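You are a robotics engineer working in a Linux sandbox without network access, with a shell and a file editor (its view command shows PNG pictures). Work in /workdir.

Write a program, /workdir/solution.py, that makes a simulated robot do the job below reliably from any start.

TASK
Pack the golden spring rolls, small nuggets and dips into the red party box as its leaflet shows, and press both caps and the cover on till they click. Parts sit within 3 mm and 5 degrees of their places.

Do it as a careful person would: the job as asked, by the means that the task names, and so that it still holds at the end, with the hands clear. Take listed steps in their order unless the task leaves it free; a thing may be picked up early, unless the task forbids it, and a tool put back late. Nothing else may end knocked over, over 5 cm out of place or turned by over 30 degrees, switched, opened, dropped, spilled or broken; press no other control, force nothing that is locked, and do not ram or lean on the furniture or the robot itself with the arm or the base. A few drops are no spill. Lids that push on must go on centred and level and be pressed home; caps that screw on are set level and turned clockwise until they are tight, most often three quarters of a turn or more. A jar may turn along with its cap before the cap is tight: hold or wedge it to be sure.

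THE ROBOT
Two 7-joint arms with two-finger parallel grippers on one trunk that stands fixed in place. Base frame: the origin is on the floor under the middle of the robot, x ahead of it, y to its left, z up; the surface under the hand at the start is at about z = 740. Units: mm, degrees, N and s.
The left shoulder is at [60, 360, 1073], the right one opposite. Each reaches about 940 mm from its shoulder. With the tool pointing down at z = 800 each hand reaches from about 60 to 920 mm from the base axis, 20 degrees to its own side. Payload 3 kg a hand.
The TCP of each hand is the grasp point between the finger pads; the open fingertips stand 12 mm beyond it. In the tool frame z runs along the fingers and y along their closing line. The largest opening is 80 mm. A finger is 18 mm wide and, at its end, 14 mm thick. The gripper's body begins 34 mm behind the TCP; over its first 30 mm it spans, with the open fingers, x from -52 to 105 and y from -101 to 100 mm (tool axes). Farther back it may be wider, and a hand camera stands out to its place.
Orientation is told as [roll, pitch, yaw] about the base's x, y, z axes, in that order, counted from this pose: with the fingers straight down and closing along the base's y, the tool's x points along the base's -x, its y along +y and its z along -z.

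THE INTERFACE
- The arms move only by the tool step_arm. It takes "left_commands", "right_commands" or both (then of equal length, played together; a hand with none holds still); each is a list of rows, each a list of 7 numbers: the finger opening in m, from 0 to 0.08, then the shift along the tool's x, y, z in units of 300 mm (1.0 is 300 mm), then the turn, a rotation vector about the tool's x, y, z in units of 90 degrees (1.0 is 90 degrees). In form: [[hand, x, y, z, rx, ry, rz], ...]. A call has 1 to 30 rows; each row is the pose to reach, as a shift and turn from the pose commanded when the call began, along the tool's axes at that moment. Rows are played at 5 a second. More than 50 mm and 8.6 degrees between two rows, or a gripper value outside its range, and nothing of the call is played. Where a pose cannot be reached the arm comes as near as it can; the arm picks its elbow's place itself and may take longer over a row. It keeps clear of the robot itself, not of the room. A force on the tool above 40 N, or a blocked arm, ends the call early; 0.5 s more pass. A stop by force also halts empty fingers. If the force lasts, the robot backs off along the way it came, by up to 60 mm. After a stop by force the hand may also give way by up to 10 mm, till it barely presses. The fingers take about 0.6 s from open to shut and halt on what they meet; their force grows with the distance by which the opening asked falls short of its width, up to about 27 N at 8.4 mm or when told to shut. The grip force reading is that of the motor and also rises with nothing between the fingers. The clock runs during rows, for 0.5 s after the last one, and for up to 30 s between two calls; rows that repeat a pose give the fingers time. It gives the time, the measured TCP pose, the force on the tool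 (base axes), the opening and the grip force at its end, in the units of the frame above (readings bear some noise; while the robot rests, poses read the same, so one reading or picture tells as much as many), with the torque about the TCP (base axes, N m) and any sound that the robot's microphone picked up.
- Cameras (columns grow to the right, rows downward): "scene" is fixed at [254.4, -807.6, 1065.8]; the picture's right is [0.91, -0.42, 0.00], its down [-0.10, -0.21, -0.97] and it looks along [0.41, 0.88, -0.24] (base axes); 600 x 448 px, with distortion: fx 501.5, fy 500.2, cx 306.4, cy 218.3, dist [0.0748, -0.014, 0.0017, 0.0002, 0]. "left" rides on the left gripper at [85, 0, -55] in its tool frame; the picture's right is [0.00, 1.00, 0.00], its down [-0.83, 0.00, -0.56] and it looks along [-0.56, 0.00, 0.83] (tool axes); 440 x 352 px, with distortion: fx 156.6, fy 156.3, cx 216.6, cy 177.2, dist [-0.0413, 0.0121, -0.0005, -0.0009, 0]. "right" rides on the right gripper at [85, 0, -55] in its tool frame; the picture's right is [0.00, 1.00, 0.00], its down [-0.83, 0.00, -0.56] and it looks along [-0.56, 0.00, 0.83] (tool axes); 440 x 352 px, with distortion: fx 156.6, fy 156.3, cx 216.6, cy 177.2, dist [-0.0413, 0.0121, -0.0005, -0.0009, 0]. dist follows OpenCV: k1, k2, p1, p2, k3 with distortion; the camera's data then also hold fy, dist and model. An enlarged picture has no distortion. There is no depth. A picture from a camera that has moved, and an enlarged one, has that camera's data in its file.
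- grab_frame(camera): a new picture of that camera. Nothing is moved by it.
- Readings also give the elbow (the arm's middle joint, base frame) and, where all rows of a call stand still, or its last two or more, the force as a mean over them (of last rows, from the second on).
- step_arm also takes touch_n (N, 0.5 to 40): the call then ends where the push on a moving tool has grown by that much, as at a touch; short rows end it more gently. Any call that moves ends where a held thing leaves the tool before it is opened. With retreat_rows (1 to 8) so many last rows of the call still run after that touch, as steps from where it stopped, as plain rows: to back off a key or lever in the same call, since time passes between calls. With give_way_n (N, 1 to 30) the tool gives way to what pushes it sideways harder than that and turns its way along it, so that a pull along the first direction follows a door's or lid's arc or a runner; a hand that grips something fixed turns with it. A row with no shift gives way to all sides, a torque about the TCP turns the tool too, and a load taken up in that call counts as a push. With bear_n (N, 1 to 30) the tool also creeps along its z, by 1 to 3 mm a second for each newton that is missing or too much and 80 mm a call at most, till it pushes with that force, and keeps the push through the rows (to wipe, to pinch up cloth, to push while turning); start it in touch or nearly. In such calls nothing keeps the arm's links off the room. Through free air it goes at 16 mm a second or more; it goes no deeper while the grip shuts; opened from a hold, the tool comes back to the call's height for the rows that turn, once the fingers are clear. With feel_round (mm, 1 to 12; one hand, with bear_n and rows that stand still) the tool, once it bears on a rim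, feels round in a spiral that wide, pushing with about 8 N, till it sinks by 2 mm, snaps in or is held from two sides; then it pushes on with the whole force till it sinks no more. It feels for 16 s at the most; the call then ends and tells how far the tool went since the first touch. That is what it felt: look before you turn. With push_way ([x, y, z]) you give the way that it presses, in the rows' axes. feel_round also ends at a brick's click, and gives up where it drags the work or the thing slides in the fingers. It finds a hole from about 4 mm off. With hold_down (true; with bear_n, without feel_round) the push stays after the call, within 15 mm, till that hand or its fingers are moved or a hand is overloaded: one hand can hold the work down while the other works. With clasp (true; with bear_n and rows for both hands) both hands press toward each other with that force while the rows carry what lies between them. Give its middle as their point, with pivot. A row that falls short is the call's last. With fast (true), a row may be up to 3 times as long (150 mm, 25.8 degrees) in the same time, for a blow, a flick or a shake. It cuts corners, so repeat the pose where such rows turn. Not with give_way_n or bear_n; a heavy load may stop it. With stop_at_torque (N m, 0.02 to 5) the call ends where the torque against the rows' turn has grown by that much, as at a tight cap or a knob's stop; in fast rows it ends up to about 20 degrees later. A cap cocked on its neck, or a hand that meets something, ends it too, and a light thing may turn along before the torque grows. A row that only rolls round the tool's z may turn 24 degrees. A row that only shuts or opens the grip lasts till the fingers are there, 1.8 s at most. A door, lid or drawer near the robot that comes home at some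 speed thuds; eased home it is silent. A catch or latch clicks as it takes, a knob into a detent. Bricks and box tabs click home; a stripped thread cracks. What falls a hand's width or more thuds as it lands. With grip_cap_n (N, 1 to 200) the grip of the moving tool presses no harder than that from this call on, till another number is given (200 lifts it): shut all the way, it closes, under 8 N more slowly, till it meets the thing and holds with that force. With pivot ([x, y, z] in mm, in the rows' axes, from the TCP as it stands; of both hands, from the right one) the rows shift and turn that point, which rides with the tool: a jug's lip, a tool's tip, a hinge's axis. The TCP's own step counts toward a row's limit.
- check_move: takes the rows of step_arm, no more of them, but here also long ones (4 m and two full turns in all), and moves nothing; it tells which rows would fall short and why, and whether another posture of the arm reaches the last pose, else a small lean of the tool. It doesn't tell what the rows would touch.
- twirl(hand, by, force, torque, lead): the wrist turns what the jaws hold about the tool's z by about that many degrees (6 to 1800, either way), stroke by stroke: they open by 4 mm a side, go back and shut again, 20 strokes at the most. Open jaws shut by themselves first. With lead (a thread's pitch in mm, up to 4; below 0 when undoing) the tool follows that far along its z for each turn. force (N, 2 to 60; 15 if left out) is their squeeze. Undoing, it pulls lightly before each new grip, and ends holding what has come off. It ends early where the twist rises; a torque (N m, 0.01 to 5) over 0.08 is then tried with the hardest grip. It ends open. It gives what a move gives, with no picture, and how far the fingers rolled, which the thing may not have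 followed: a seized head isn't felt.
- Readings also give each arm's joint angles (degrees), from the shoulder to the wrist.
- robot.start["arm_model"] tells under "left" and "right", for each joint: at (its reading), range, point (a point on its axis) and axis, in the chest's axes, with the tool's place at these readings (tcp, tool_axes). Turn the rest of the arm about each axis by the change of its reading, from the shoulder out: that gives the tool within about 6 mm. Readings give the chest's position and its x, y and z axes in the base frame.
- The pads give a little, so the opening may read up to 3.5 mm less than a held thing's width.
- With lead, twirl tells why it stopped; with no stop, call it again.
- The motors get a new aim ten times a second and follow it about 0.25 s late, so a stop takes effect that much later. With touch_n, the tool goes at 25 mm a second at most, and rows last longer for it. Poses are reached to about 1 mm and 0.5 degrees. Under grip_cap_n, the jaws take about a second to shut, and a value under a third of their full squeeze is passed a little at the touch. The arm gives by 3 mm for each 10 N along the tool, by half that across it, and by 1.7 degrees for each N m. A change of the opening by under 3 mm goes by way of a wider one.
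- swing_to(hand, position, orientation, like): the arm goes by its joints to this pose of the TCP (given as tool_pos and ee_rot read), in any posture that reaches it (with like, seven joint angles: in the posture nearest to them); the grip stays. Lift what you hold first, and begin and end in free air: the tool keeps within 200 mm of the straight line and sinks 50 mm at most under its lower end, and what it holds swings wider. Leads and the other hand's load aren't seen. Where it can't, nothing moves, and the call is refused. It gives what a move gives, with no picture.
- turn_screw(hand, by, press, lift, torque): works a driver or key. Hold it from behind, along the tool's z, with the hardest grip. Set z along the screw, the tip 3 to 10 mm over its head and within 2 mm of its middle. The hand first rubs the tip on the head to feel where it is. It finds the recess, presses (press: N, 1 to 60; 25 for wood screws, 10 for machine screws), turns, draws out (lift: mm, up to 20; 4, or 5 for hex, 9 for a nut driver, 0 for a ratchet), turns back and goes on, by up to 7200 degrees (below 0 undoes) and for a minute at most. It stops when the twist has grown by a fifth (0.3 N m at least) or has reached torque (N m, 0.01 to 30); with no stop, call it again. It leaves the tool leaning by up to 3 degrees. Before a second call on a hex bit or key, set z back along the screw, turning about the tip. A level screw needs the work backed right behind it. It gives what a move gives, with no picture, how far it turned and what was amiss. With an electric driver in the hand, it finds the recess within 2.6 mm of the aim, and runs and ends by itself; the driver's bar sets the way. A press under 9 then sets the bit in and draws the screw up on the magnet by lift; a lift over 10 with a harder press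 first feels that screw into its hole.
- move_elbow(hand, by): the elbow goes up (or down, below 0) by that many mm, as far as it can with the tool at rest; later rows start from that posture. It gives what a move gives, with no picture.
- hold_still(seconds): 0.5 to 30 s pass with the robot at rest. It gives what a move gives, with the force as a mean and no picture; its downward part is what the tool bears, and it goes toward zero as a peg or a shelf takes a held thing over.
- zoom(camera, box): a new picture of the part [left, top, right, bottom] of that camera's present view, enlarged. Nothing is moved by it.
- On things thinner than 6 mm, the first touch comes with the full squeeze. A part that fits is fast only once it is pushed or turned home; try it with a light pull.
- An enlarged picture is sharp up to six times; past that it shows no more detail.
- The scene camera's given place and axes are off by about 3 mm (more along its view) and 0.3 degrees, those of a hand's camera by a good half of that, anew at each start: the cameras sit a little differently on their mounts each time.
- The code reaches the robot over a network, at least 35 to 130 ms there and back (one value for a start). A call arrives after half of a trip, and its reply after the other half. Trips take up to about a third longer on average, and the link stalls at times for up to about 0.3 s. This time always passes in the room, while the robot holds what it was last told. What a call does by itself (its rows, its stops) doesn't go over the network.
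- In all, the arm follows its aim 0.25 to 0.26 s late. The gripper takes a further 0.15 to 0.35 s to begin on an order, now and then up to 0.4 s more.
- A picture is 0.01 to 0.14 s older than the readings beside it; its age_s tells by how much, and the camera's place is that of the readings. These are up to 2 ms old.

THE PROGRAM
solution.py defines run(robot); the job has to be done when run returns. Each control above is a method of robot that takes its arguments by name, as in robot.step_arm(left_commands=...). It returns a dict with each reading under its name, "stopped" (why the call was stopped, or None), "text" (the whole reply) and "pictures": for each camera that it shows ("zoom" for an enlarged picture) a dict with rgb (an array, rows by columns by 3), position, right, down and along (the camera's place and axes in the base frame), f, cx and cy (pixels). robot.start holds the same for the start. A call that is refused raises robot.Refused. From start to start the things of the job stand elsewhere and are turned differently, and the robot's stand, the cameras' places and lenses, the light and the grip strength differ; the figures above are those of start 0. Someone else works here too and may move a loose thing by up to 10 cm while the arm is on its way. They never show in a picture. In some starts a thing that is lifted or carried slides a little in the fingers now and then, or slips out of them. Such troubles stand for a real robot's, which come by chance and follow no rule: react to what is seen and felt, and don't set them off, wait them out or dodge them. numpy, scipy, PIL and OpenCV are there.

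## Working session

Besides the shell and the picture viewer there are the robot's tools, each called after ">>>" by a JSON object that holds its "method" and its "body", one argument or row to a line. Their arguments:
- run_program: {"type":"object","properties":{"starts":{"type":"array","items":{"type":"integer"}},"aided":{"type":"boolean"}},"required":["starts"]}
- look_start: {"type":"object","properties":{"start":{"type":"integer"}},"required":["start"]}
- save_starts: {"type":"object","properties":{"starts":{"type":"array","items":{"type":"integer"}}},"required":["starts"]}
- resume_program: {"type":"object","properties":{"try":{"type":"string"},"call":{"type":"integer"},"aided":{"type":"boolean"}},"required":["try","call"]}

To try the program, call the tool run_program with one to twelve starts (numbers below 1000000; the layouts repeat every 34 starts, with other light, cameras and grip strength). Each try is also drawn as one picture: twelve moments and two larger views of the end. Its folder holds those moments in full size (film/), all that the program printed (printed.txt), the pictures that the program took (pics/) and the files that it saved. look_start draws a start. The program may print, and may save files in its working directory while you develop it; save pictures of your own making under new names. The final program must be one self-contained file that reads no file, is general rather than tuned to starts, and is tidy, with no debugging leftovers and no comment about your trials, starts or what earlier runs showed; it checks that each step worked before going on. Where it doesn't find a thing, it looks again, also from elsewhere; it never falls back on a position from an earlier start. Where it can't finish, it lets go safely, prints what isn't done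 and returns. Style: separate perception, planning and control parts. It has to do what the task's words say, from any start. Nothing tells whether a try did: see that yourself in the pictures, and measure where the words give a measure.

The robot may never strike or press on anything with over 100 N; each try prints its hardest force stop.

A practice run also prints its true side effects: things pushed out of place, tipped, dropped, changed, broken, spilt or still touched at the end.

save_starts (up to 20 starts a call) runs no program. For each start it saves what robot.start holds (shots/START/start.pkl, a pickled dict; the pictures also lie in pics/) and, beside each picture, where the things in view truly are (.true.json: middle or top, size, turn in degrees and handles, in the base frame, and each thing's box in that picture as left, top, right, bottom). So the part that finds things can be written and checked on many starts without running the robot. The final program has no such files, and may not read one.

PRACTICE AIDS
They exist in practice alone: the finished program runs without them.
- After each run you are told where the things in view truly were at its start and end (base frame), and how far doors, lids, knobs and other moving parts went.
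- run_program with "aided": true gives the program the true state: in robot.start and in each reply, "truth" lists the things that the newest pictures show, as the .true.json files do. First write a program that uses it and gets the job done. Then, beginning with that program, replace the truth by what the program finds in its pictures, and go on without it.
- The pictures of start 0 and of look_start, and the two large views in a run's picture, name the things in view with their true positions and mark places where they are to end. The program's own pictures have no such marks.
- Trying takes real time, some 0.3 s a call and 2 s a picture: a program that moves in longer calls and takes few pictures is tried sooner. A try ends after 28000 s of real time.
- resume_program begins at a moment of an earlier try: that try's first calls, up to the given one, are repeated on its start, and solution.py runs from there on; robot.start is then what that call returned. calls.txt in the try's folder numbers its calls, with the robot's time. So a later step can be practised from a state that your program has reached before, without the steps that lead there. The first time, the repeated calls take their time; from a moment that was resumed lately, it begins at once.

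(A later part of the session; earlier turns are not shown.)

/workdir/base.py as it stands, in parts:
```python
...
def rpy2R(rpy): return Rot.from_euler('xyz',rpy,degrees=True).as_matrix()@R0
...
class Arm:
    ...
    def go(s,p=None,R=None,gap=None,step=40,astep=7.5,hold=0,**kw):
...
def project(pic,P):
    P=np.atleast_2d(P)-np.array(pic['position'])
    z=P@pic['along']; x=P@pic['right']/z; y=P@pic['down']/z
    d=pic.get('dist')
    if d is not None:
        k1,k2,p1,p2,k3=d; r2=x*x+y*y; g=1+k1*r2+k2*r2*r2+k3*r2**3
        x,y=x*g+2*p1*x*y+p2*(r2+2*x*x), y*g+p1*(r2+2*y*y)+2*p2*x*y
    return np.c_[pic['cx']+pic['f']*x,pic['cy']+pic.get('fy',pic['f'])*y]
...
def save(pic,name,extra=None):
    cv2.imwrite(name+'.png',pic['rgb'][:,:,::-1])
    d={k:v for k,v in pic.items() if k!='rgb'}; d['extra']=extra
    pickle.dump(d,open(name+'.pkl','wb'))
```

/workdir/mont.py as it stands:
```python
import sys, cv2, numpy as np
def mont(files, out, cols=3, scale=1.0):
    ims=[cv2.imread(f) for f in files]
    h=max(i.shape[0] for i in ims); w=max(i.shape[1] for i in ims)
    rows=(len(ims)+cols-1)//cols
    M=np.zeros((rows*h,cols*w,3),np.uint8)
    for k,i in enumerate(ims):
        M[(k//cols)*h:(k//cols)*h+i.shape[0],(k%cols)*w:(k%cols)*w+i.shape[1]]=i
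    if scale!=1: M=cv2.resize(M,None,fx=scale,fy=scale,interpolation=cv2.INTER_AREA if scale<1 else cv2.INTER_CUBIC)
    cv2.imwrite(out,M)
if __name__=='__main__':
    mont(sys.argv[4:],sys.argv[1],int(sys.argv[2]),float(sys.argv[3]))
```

View /workdir/viz/a.png

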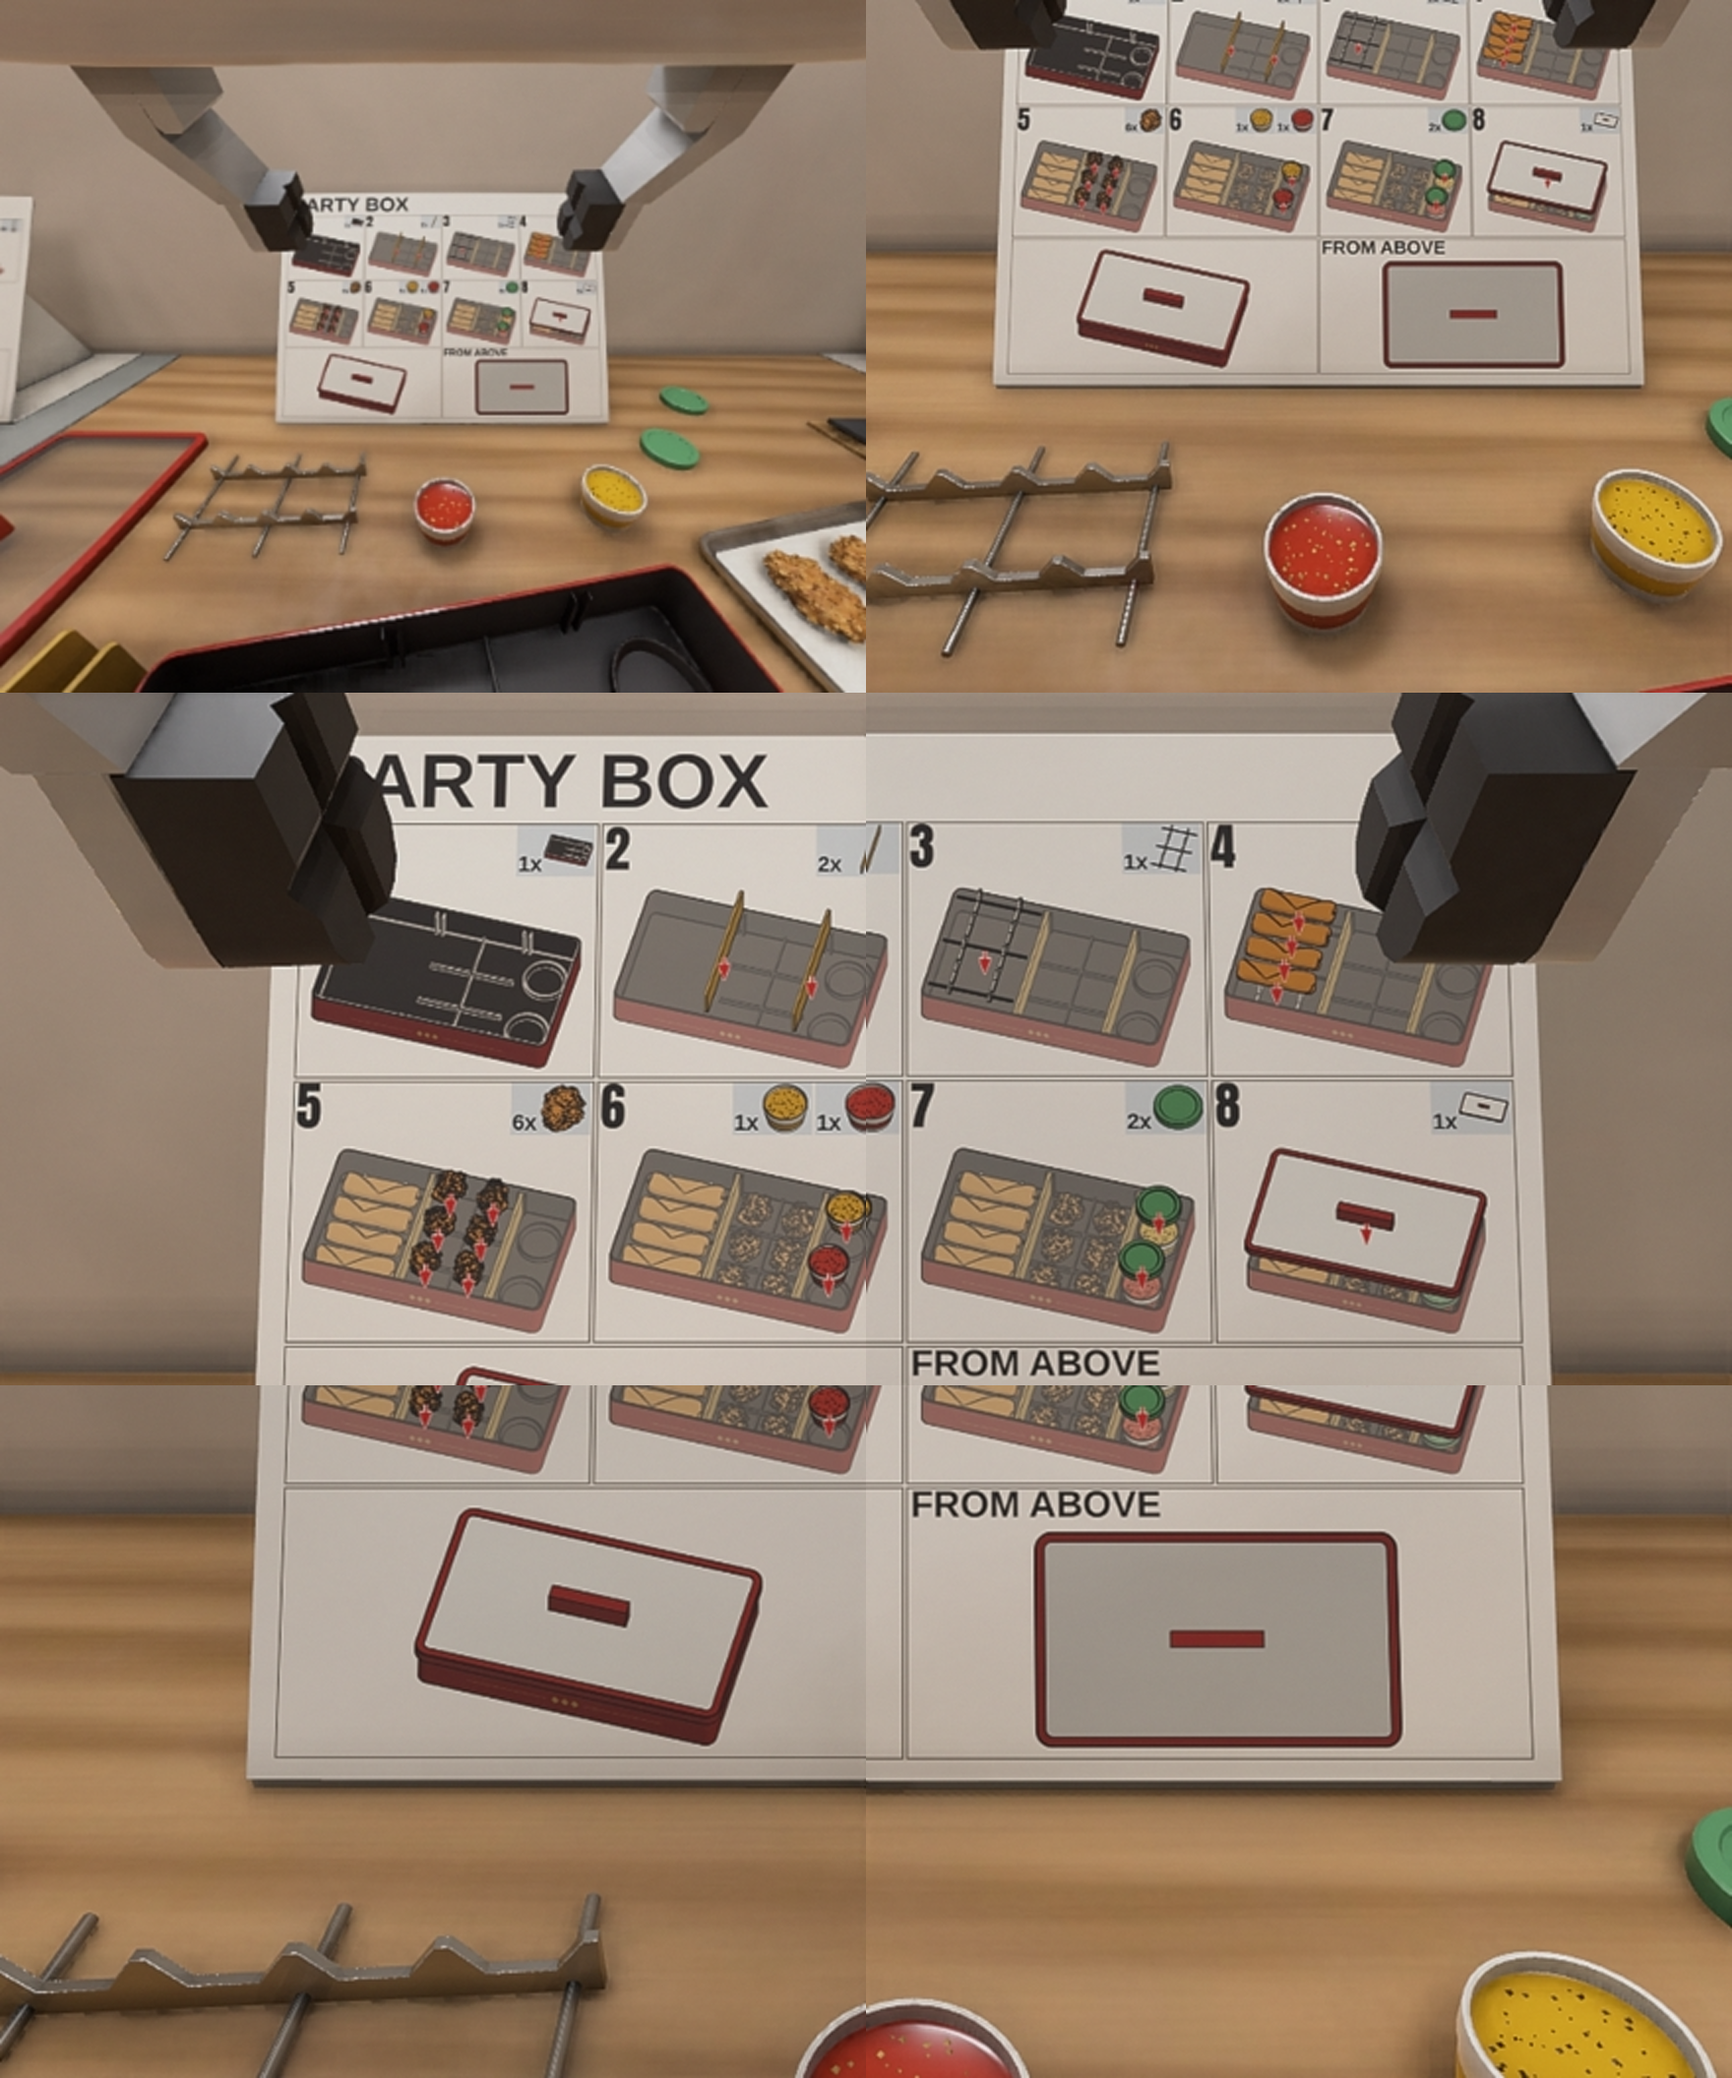

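```bash
cd /workdir; cat >> base.py <<'EOF'
def zoom_at(robot,cam,P,mag,pic):
    u,v=project(pic,P)[0]
    w,h=440/mag,352/mag
    u=min(max(u,w/2),440-w/2); v=min(max(v,h/2),352-h/2)
    return robot.zoom(camera=cam,box=[int(round(x)) for x in (u-w/2,v-h/2,u+w/2,v+h/2)])['pictures']['zoom']
def grab(robot,cam): return robot.grab_frame(camera=cam)['pictures'][cam]
EOF
cat base.py > solution.py; cat >> solution.py <<'EOF'
def run(robot):
    L=Arm(robot,'left'); Rr=Arm(robot,'right')
    Rr.go([500,-450,1000])
    def shots(arm,name,pts,mag):
        robot.hold_still(seconds=0.5)
        p=grab(robot,arm.side); save(p,name)
        for k,P in enumerate(pts): save(zoom_at(robot,arm.side,P,mag,p),name+'_%d'%k)
        return p
    L.go([720,110,1000],rpy2R([0,-30,0]))
    p=shots(L,'leaf',[],6)
    # box from above
    c=np.array([557,101,745.]); a=np.radians(-81); ex=np.array([np.cos(a),np.sin(a),0]); ey=np.array([-np.sin(a),np.cos(a),0])
    L.go([600,101,930],rpy2R([0,0,9]))
    shots(L,'box',[c+ex*u+ey*v for u in (-90,0,90) for v in (-45,45)],3)
    L.go([600,101,930],rpy2R([0,0,99]))
    shots(L,'boxb',[c+ex*u+ey*v for u in (-90,0,90) for v in (0,)],2.5)
    L.go([570,325,880],rpy2R([0,0,78]))
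    shots(L,'div',[[550,325,760],[480,340,760],[620,310,760]],2.5)
    L.go([570,325,880],rpy2R([0,0,-12]))
    shots(L,'divb',[[550,325,760],[620,310,760]],2.5)
    L.go([740,271,850],rpy2R([0,0,3]))
    shots(L,'rack',[[751,231,745],[751,311,745]],3)
    L.go([640,500,930],rpy2R([0,0,0]))
    shots(L,'cover',[[640,480,745]],2)
    L.go([640,500,930],rpy2R([0,0,70]))
    shots(L,'coverb',[[640,480,745]],2)
    L.go([500,400,1000],rpy2R([0,0,0]))
    Rr.go([740,-35,830])
    shots(Rr,'cup',[[739,-35,756]],4)
    Rr.go([760,-150,830])
    shots(Rr,'cap',[[790,-140,745]],3)
    Rr.go([620,-230,880])
    shots(Rr,'tray',[[520,-230,755],[640,-220,755]],2)
EOF
```

```text
(no output)
```

>>> {"method": "run_program", "body": {
  "starts": [0],
  "aided": true
}}

```text
start 0: the program ran to its end; ended at 40 s after 57 calls; force stops 0; side effects: none; picture: runs/004_start0/film.png
truly, at the start (base frame, mm): party box middle [557.0, 101.0, 766.0], turned -81.0 degrees; gold divider middle [552.0, 340.0, 768.0], turned -102.0 degrees; gold divider middle [546.0, 310.0, 768.0], turned -102.0 degrees; roll rack middle [751.0, 271.0, 749.0], turned 3.0 degrees; golden spring roll middle [503.0, -166.0, 755.0], turned 13.0 degrees; golden spring roll middle [515.0, -213.0, 755.0], turned 8.0 degrees; golden spring roll middle [520.0, -261.0, 755.0], turned 12.0 degrees; golden spring roll middle [532.0, -307.0, 755.0], turned 7.0 degrees; small nugget middle [601.0, -157.0, 754.0], turned 18.0 degrees; small nugget middle [612.0, -220.0, 754.0], turned 0.0 degrees; small nugget middle [624.0, -283.0, 754.0], turned 14.0 degrees; small nugget middle [668.0, -145.0, 754.0], turned 4.0 degrees; small nugget middle [679.0, -208.0, 754.0], turned 22.0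 degrees; small nugget middle [691.0, -271.0, 754.0], turned 7.0 degrees; chili dip cup middle [725.0, 114.0, 756.0], turned -82.0 degrees; mustard dip cup middle [739.0, -35.0, 756.0], turned -117.0 degrees
truly, at the end (base frame, mm): party box middle [557.0, 101.0, 766.0], turned -81.0 degrees; gold divider middle [552.0, 340.0, 768.0], turned -102.0 degrees; gold divider middle [546.0, 310.0, 768.0], turned -102.0 degrees; roll rack middle [751.0, 271.0, 749.0], turned 3.0 degrees; golden spring roll middle [503.0, -166.0, 755.0], turned 13.0 degrees; golden spring roll middle [515.0, -213.0, 755.0], turned 8.0 degrees; golden spring roll middle [520.0, -261.0, 755.0], turned 12.0 degrees; golden spring roll middle [532.0, -307.0, 755.0], turned 7.0 degrees; small nugget middle [601.0, -157.0, 754.0], turned 18.0 degrees; small nugget middle [612.0, -220.0, 754.0], turned 0.0 degrees; small nugget middle [624.0, -283.0, 754.0], turned 14.0 degrees; small nugget middle [668.0, -145.0, 754.0], turned 4.0 degrees; small nugget middle [679.0, -208.0, 754.0], turned 22.0 degrees; small nugget middle [691.0, -271.0, 754.0], turned 7.0 degrees; chili dip cup middle [725.0, 114.0, 756.0], turned -82.0 degrees; mustard dip cup middle [739.0, -35.0, 756.0], turned -117.0 degrees
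```

```bash
cd /workdir; d=runs/004_start0; python3 mont.py viz/a.png 4 1 $d/{box,box_0,box_1,box_2,box_3,box_4,box_5,boxb,boxb_0,boxb_1,boxb_2,leaf}.png;  python3 mont.py viz/b.png 4 1 $d/{div,div_0,div_1,div_2,divb,divb_0,divb_1,rack,rack_0,rack_1,cover,cover_0,coverb,coverb_0,cup_0,cap_0,tray,tray_0,tray_1,cap}.png
```

```text
(no output)
```

View /workdir/viz/a.png

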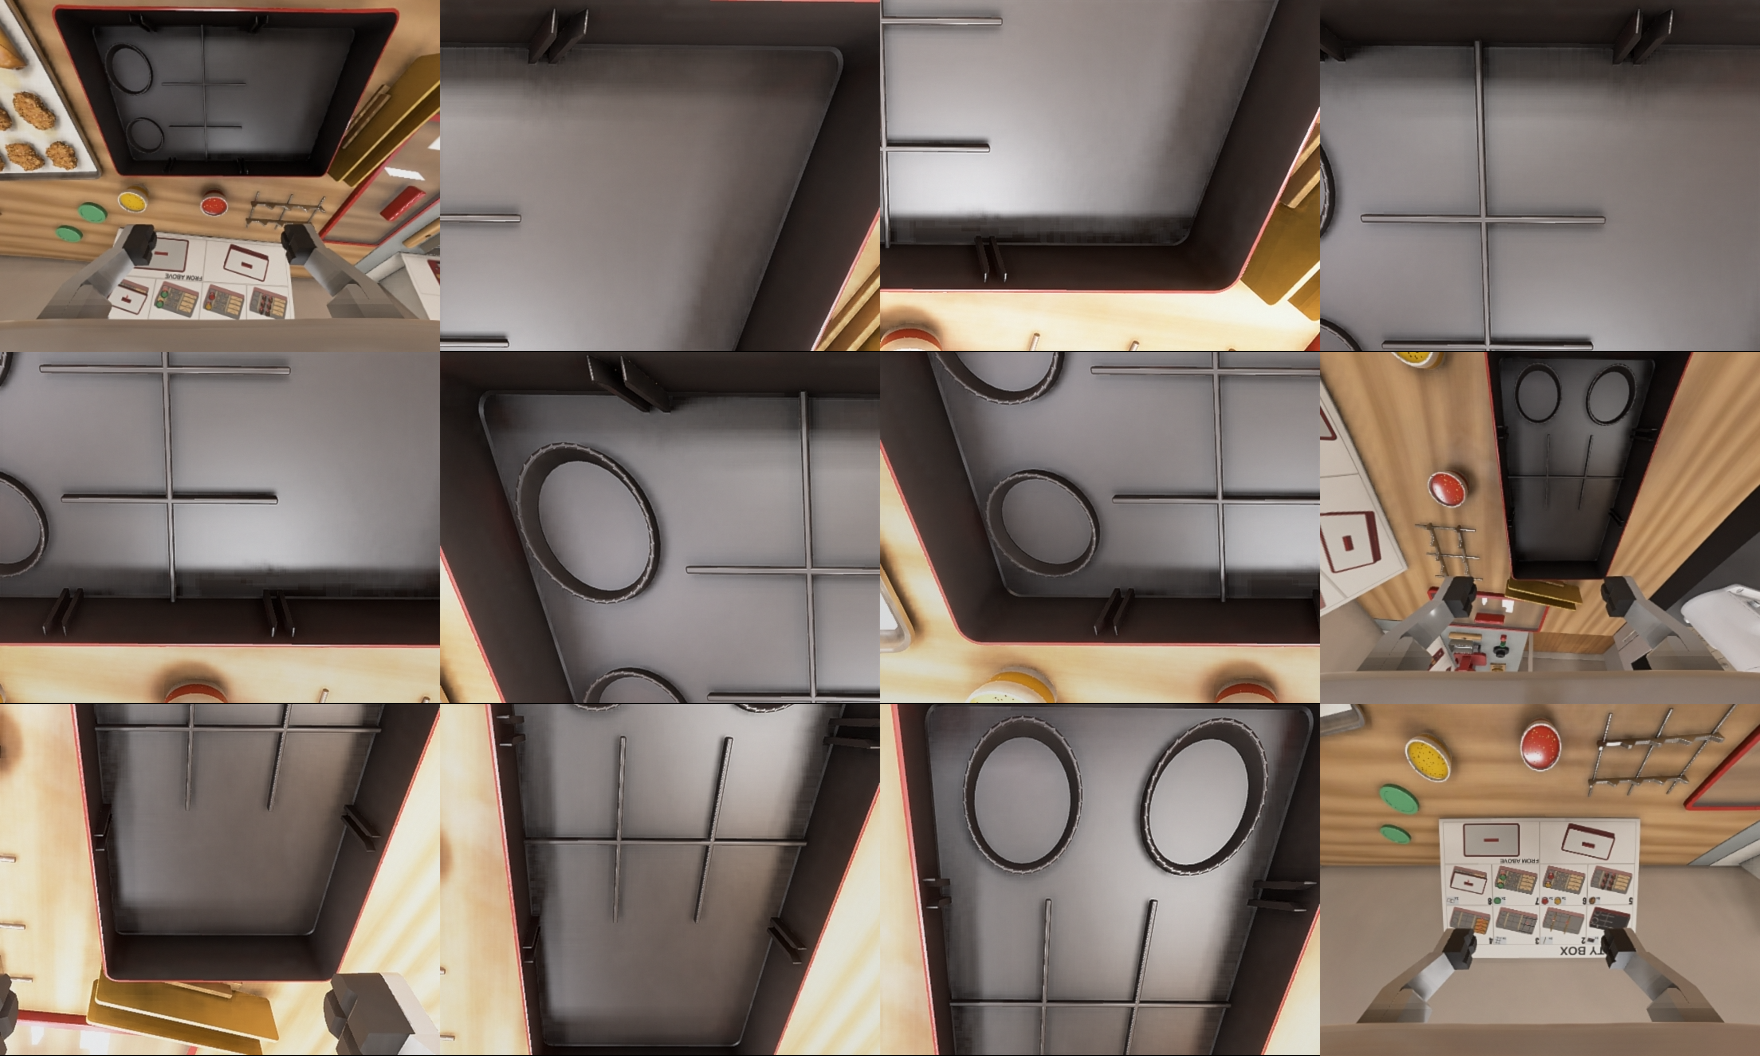

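View /workdir/viz/b.png

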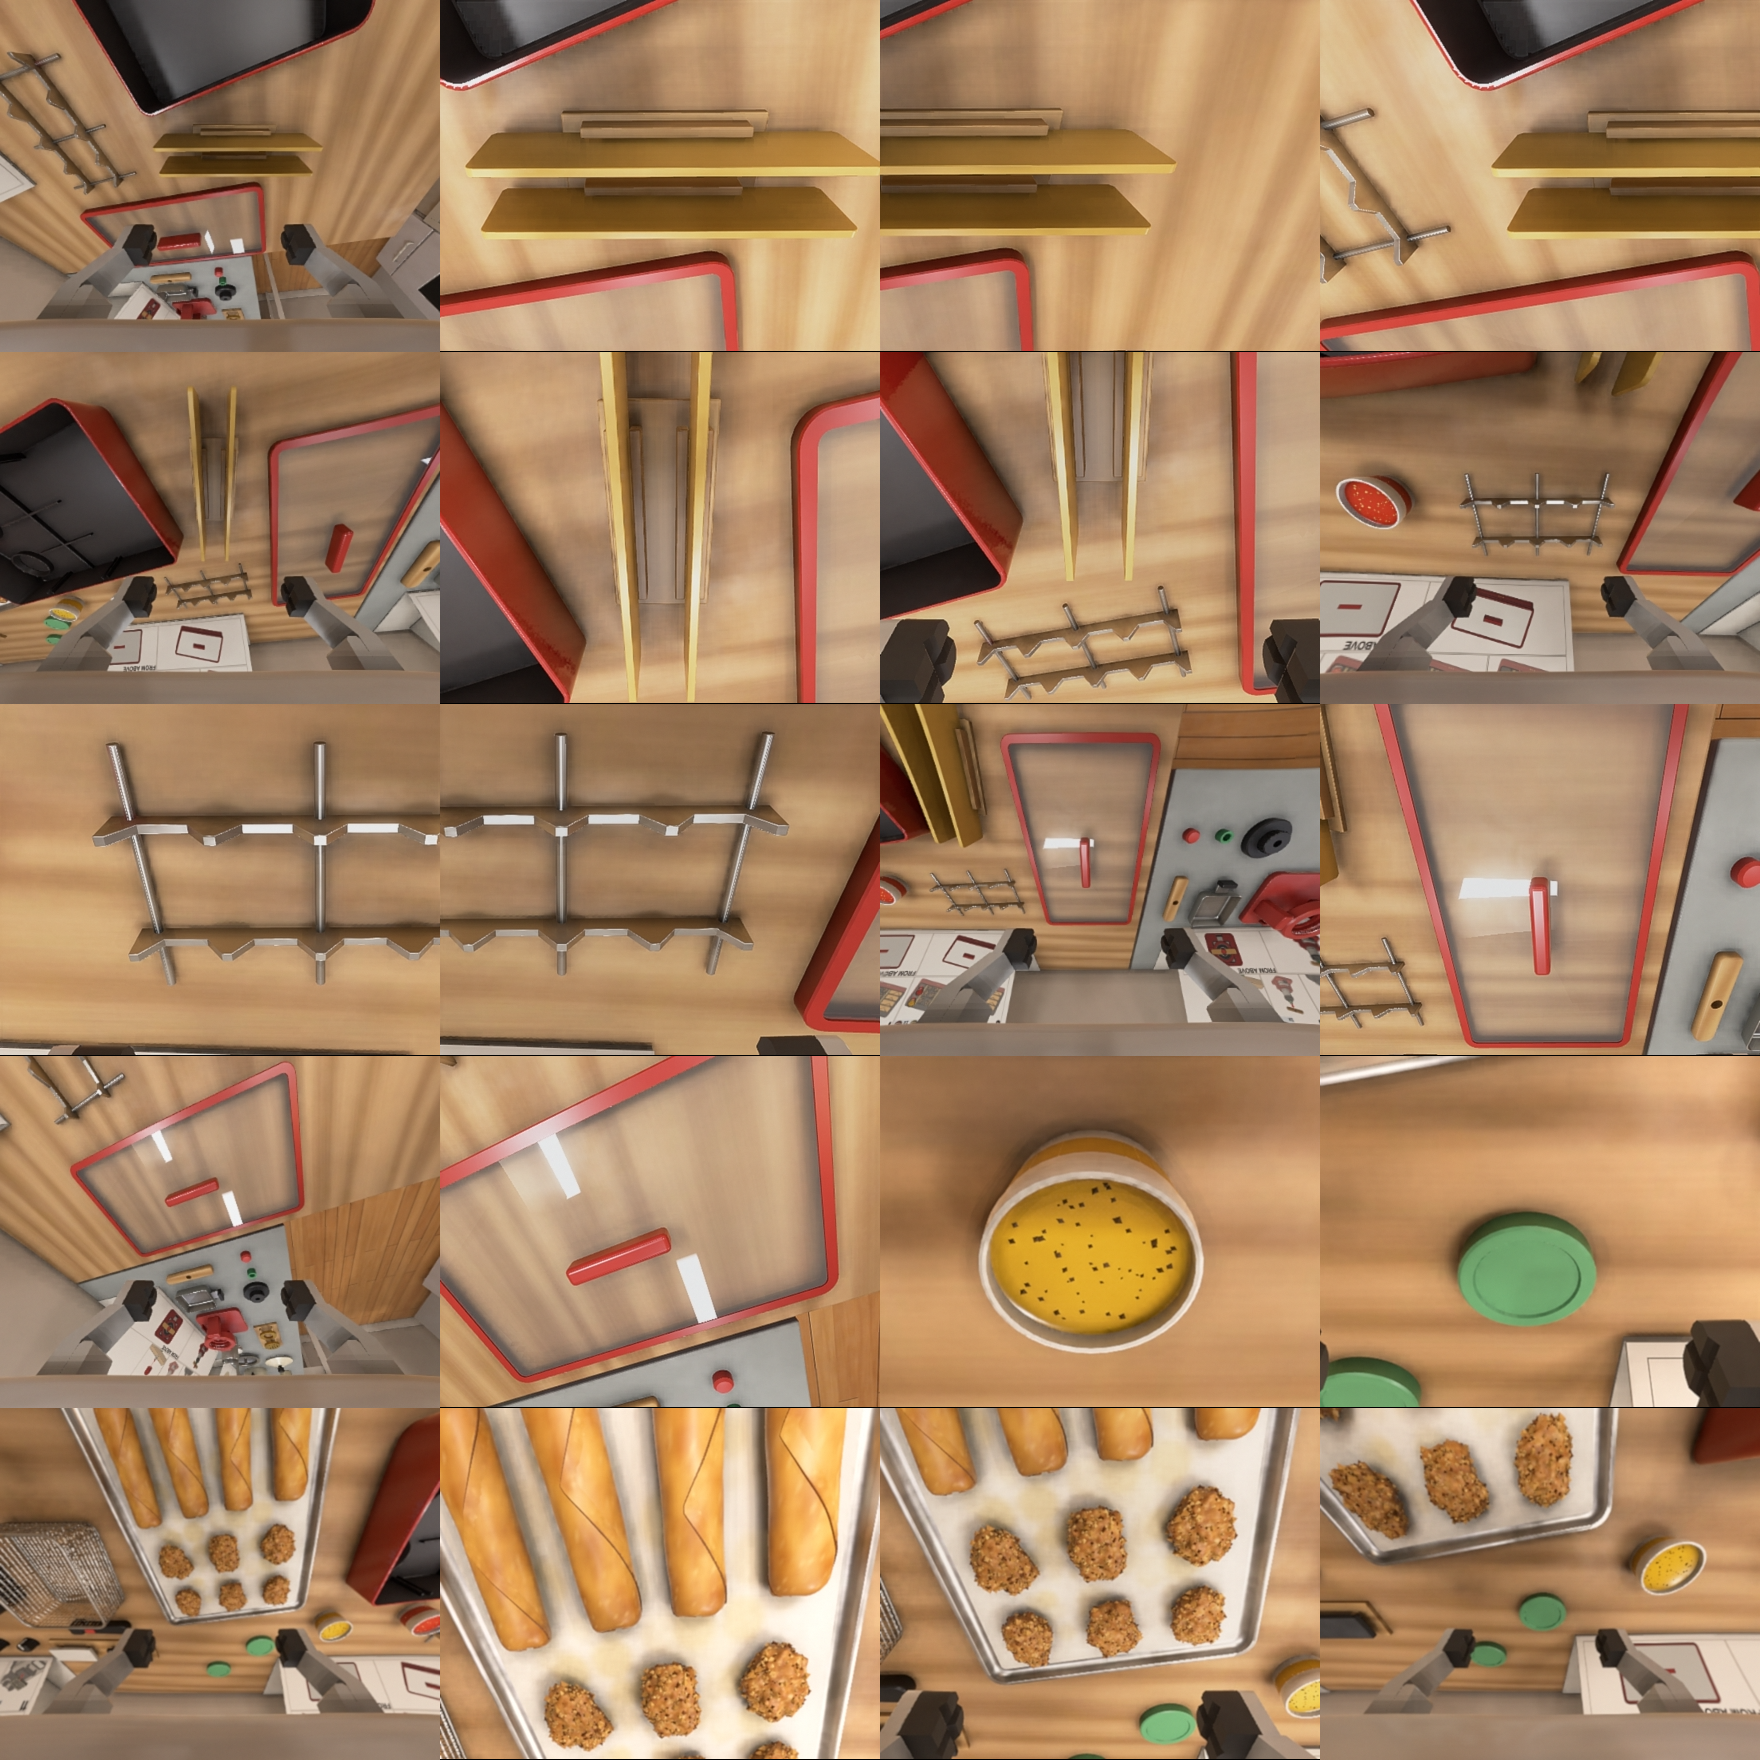

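```bash
cd /workdir; cat > tools.py <<'EOF'
from base import *
def load(name):
    d=pickle.load(open(name+'.pkl','rb')); d['rgb']=cv2.imread(name+'.png')[:,:,::-1].copy(); return d
def loadj(name):
    d=json.load(open(name+'.json')); d={k:(np.array(v) if isinstance(v,list) else v) for k,v in d.items()}; d['rgb']=cv2.imread(name+'.png')[:,:,::-1].copy(); return d
def plane(pic,o,ex,ey,ur,vr,s):
    us=np.arange(ur[0],ur[1],1/s); vs=np.arange(vr[1],vr[0],-1/s)
    U,V=np.meshgrid(us,vs); P=np.asarray(o)+U[...,None]*ex+V[...,None]*ey
    uv=project(pic,P.reshape(-1,3)).reshape(*U.shape,2).astype(np.float32)
    return cv2.remap(pic['rgb'],uv[...,0],uv[...,1],cv2.INTER_CUBIC)
def grid(im,ur,vr,s,step=10):
    im=im.copy(); ov=im.copy()
    for u in range(int(np.ceil(ur[0]/step))*step,int(ur[1]),step):
        x=int(round((u-ur[0])*s)); cv2.line(ov,(x,0),(x,im.shape[0]),(0,255,255),1)
    for v in range(int(np.ceil(vr[0]/step))*step,int(vr[1]),step):
        y=int(round((vr[1]-v)*s)); cv2.line(ov,(0,y),(im.shape[1],y),(0,255,255),1)
    im=cv2.addWeighted(im,.75,ov,.25,0)
    for u in range(int(np.ceil(ur[0]/step))*step,int(ur[1]),step):
        x=int(round((u-ur[0])*s)); cv2.putText(im,str(u),(x+1,10),0,.33,(0,255,0),1)
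    for v in range(int(np.ceil(vr[0]/step))*step,int(vr[1]),step):
        y=int(round((vr[1]-v)*s)); cv2.putText(im,str(v),(1,y-1),0,.33,(0,255,0),1)
    return im
def axes(yaw):
    a=np.radians(yaw); return np.array([np.cos(a),np.sin(a),0]),np.array([-np.sin(a),np.cos(a),0])
def top(pics,o,yaw,ur,vr,s,g=True):
    ex,ey=axes(yaw); out=None
    for p in pics:
        im=plane(p,o,ex,ey,ur,vr,s)
        if out is None: out=im
        else:
            m=cv2.erode((im.sum(2)>0).astype(np.uint8),np.ones((9,9)))>0; out[m]=im[m]
    return grid(out,ur,vr,s) if g else out
def wr(f,im): cv2.imwrite(f,np.ascontiguousarray(im[:,:,::-1]))
EOF
python3 - <<'EOF'
from tools import *
d='runs/004_start0/'
pics=[load(d+'box')]+[load(d+'box_%d'%k) for k in range(6)]
a=top(pics,[557,101,744],-81,(-160,160),(-95,95),5)
b=top(pics,[557,101,792],-81,(-160,160),(-95,95),5)
wr('viz/a.png',np.vstack([a,b]))
EOF
```

```text
(no output)
```

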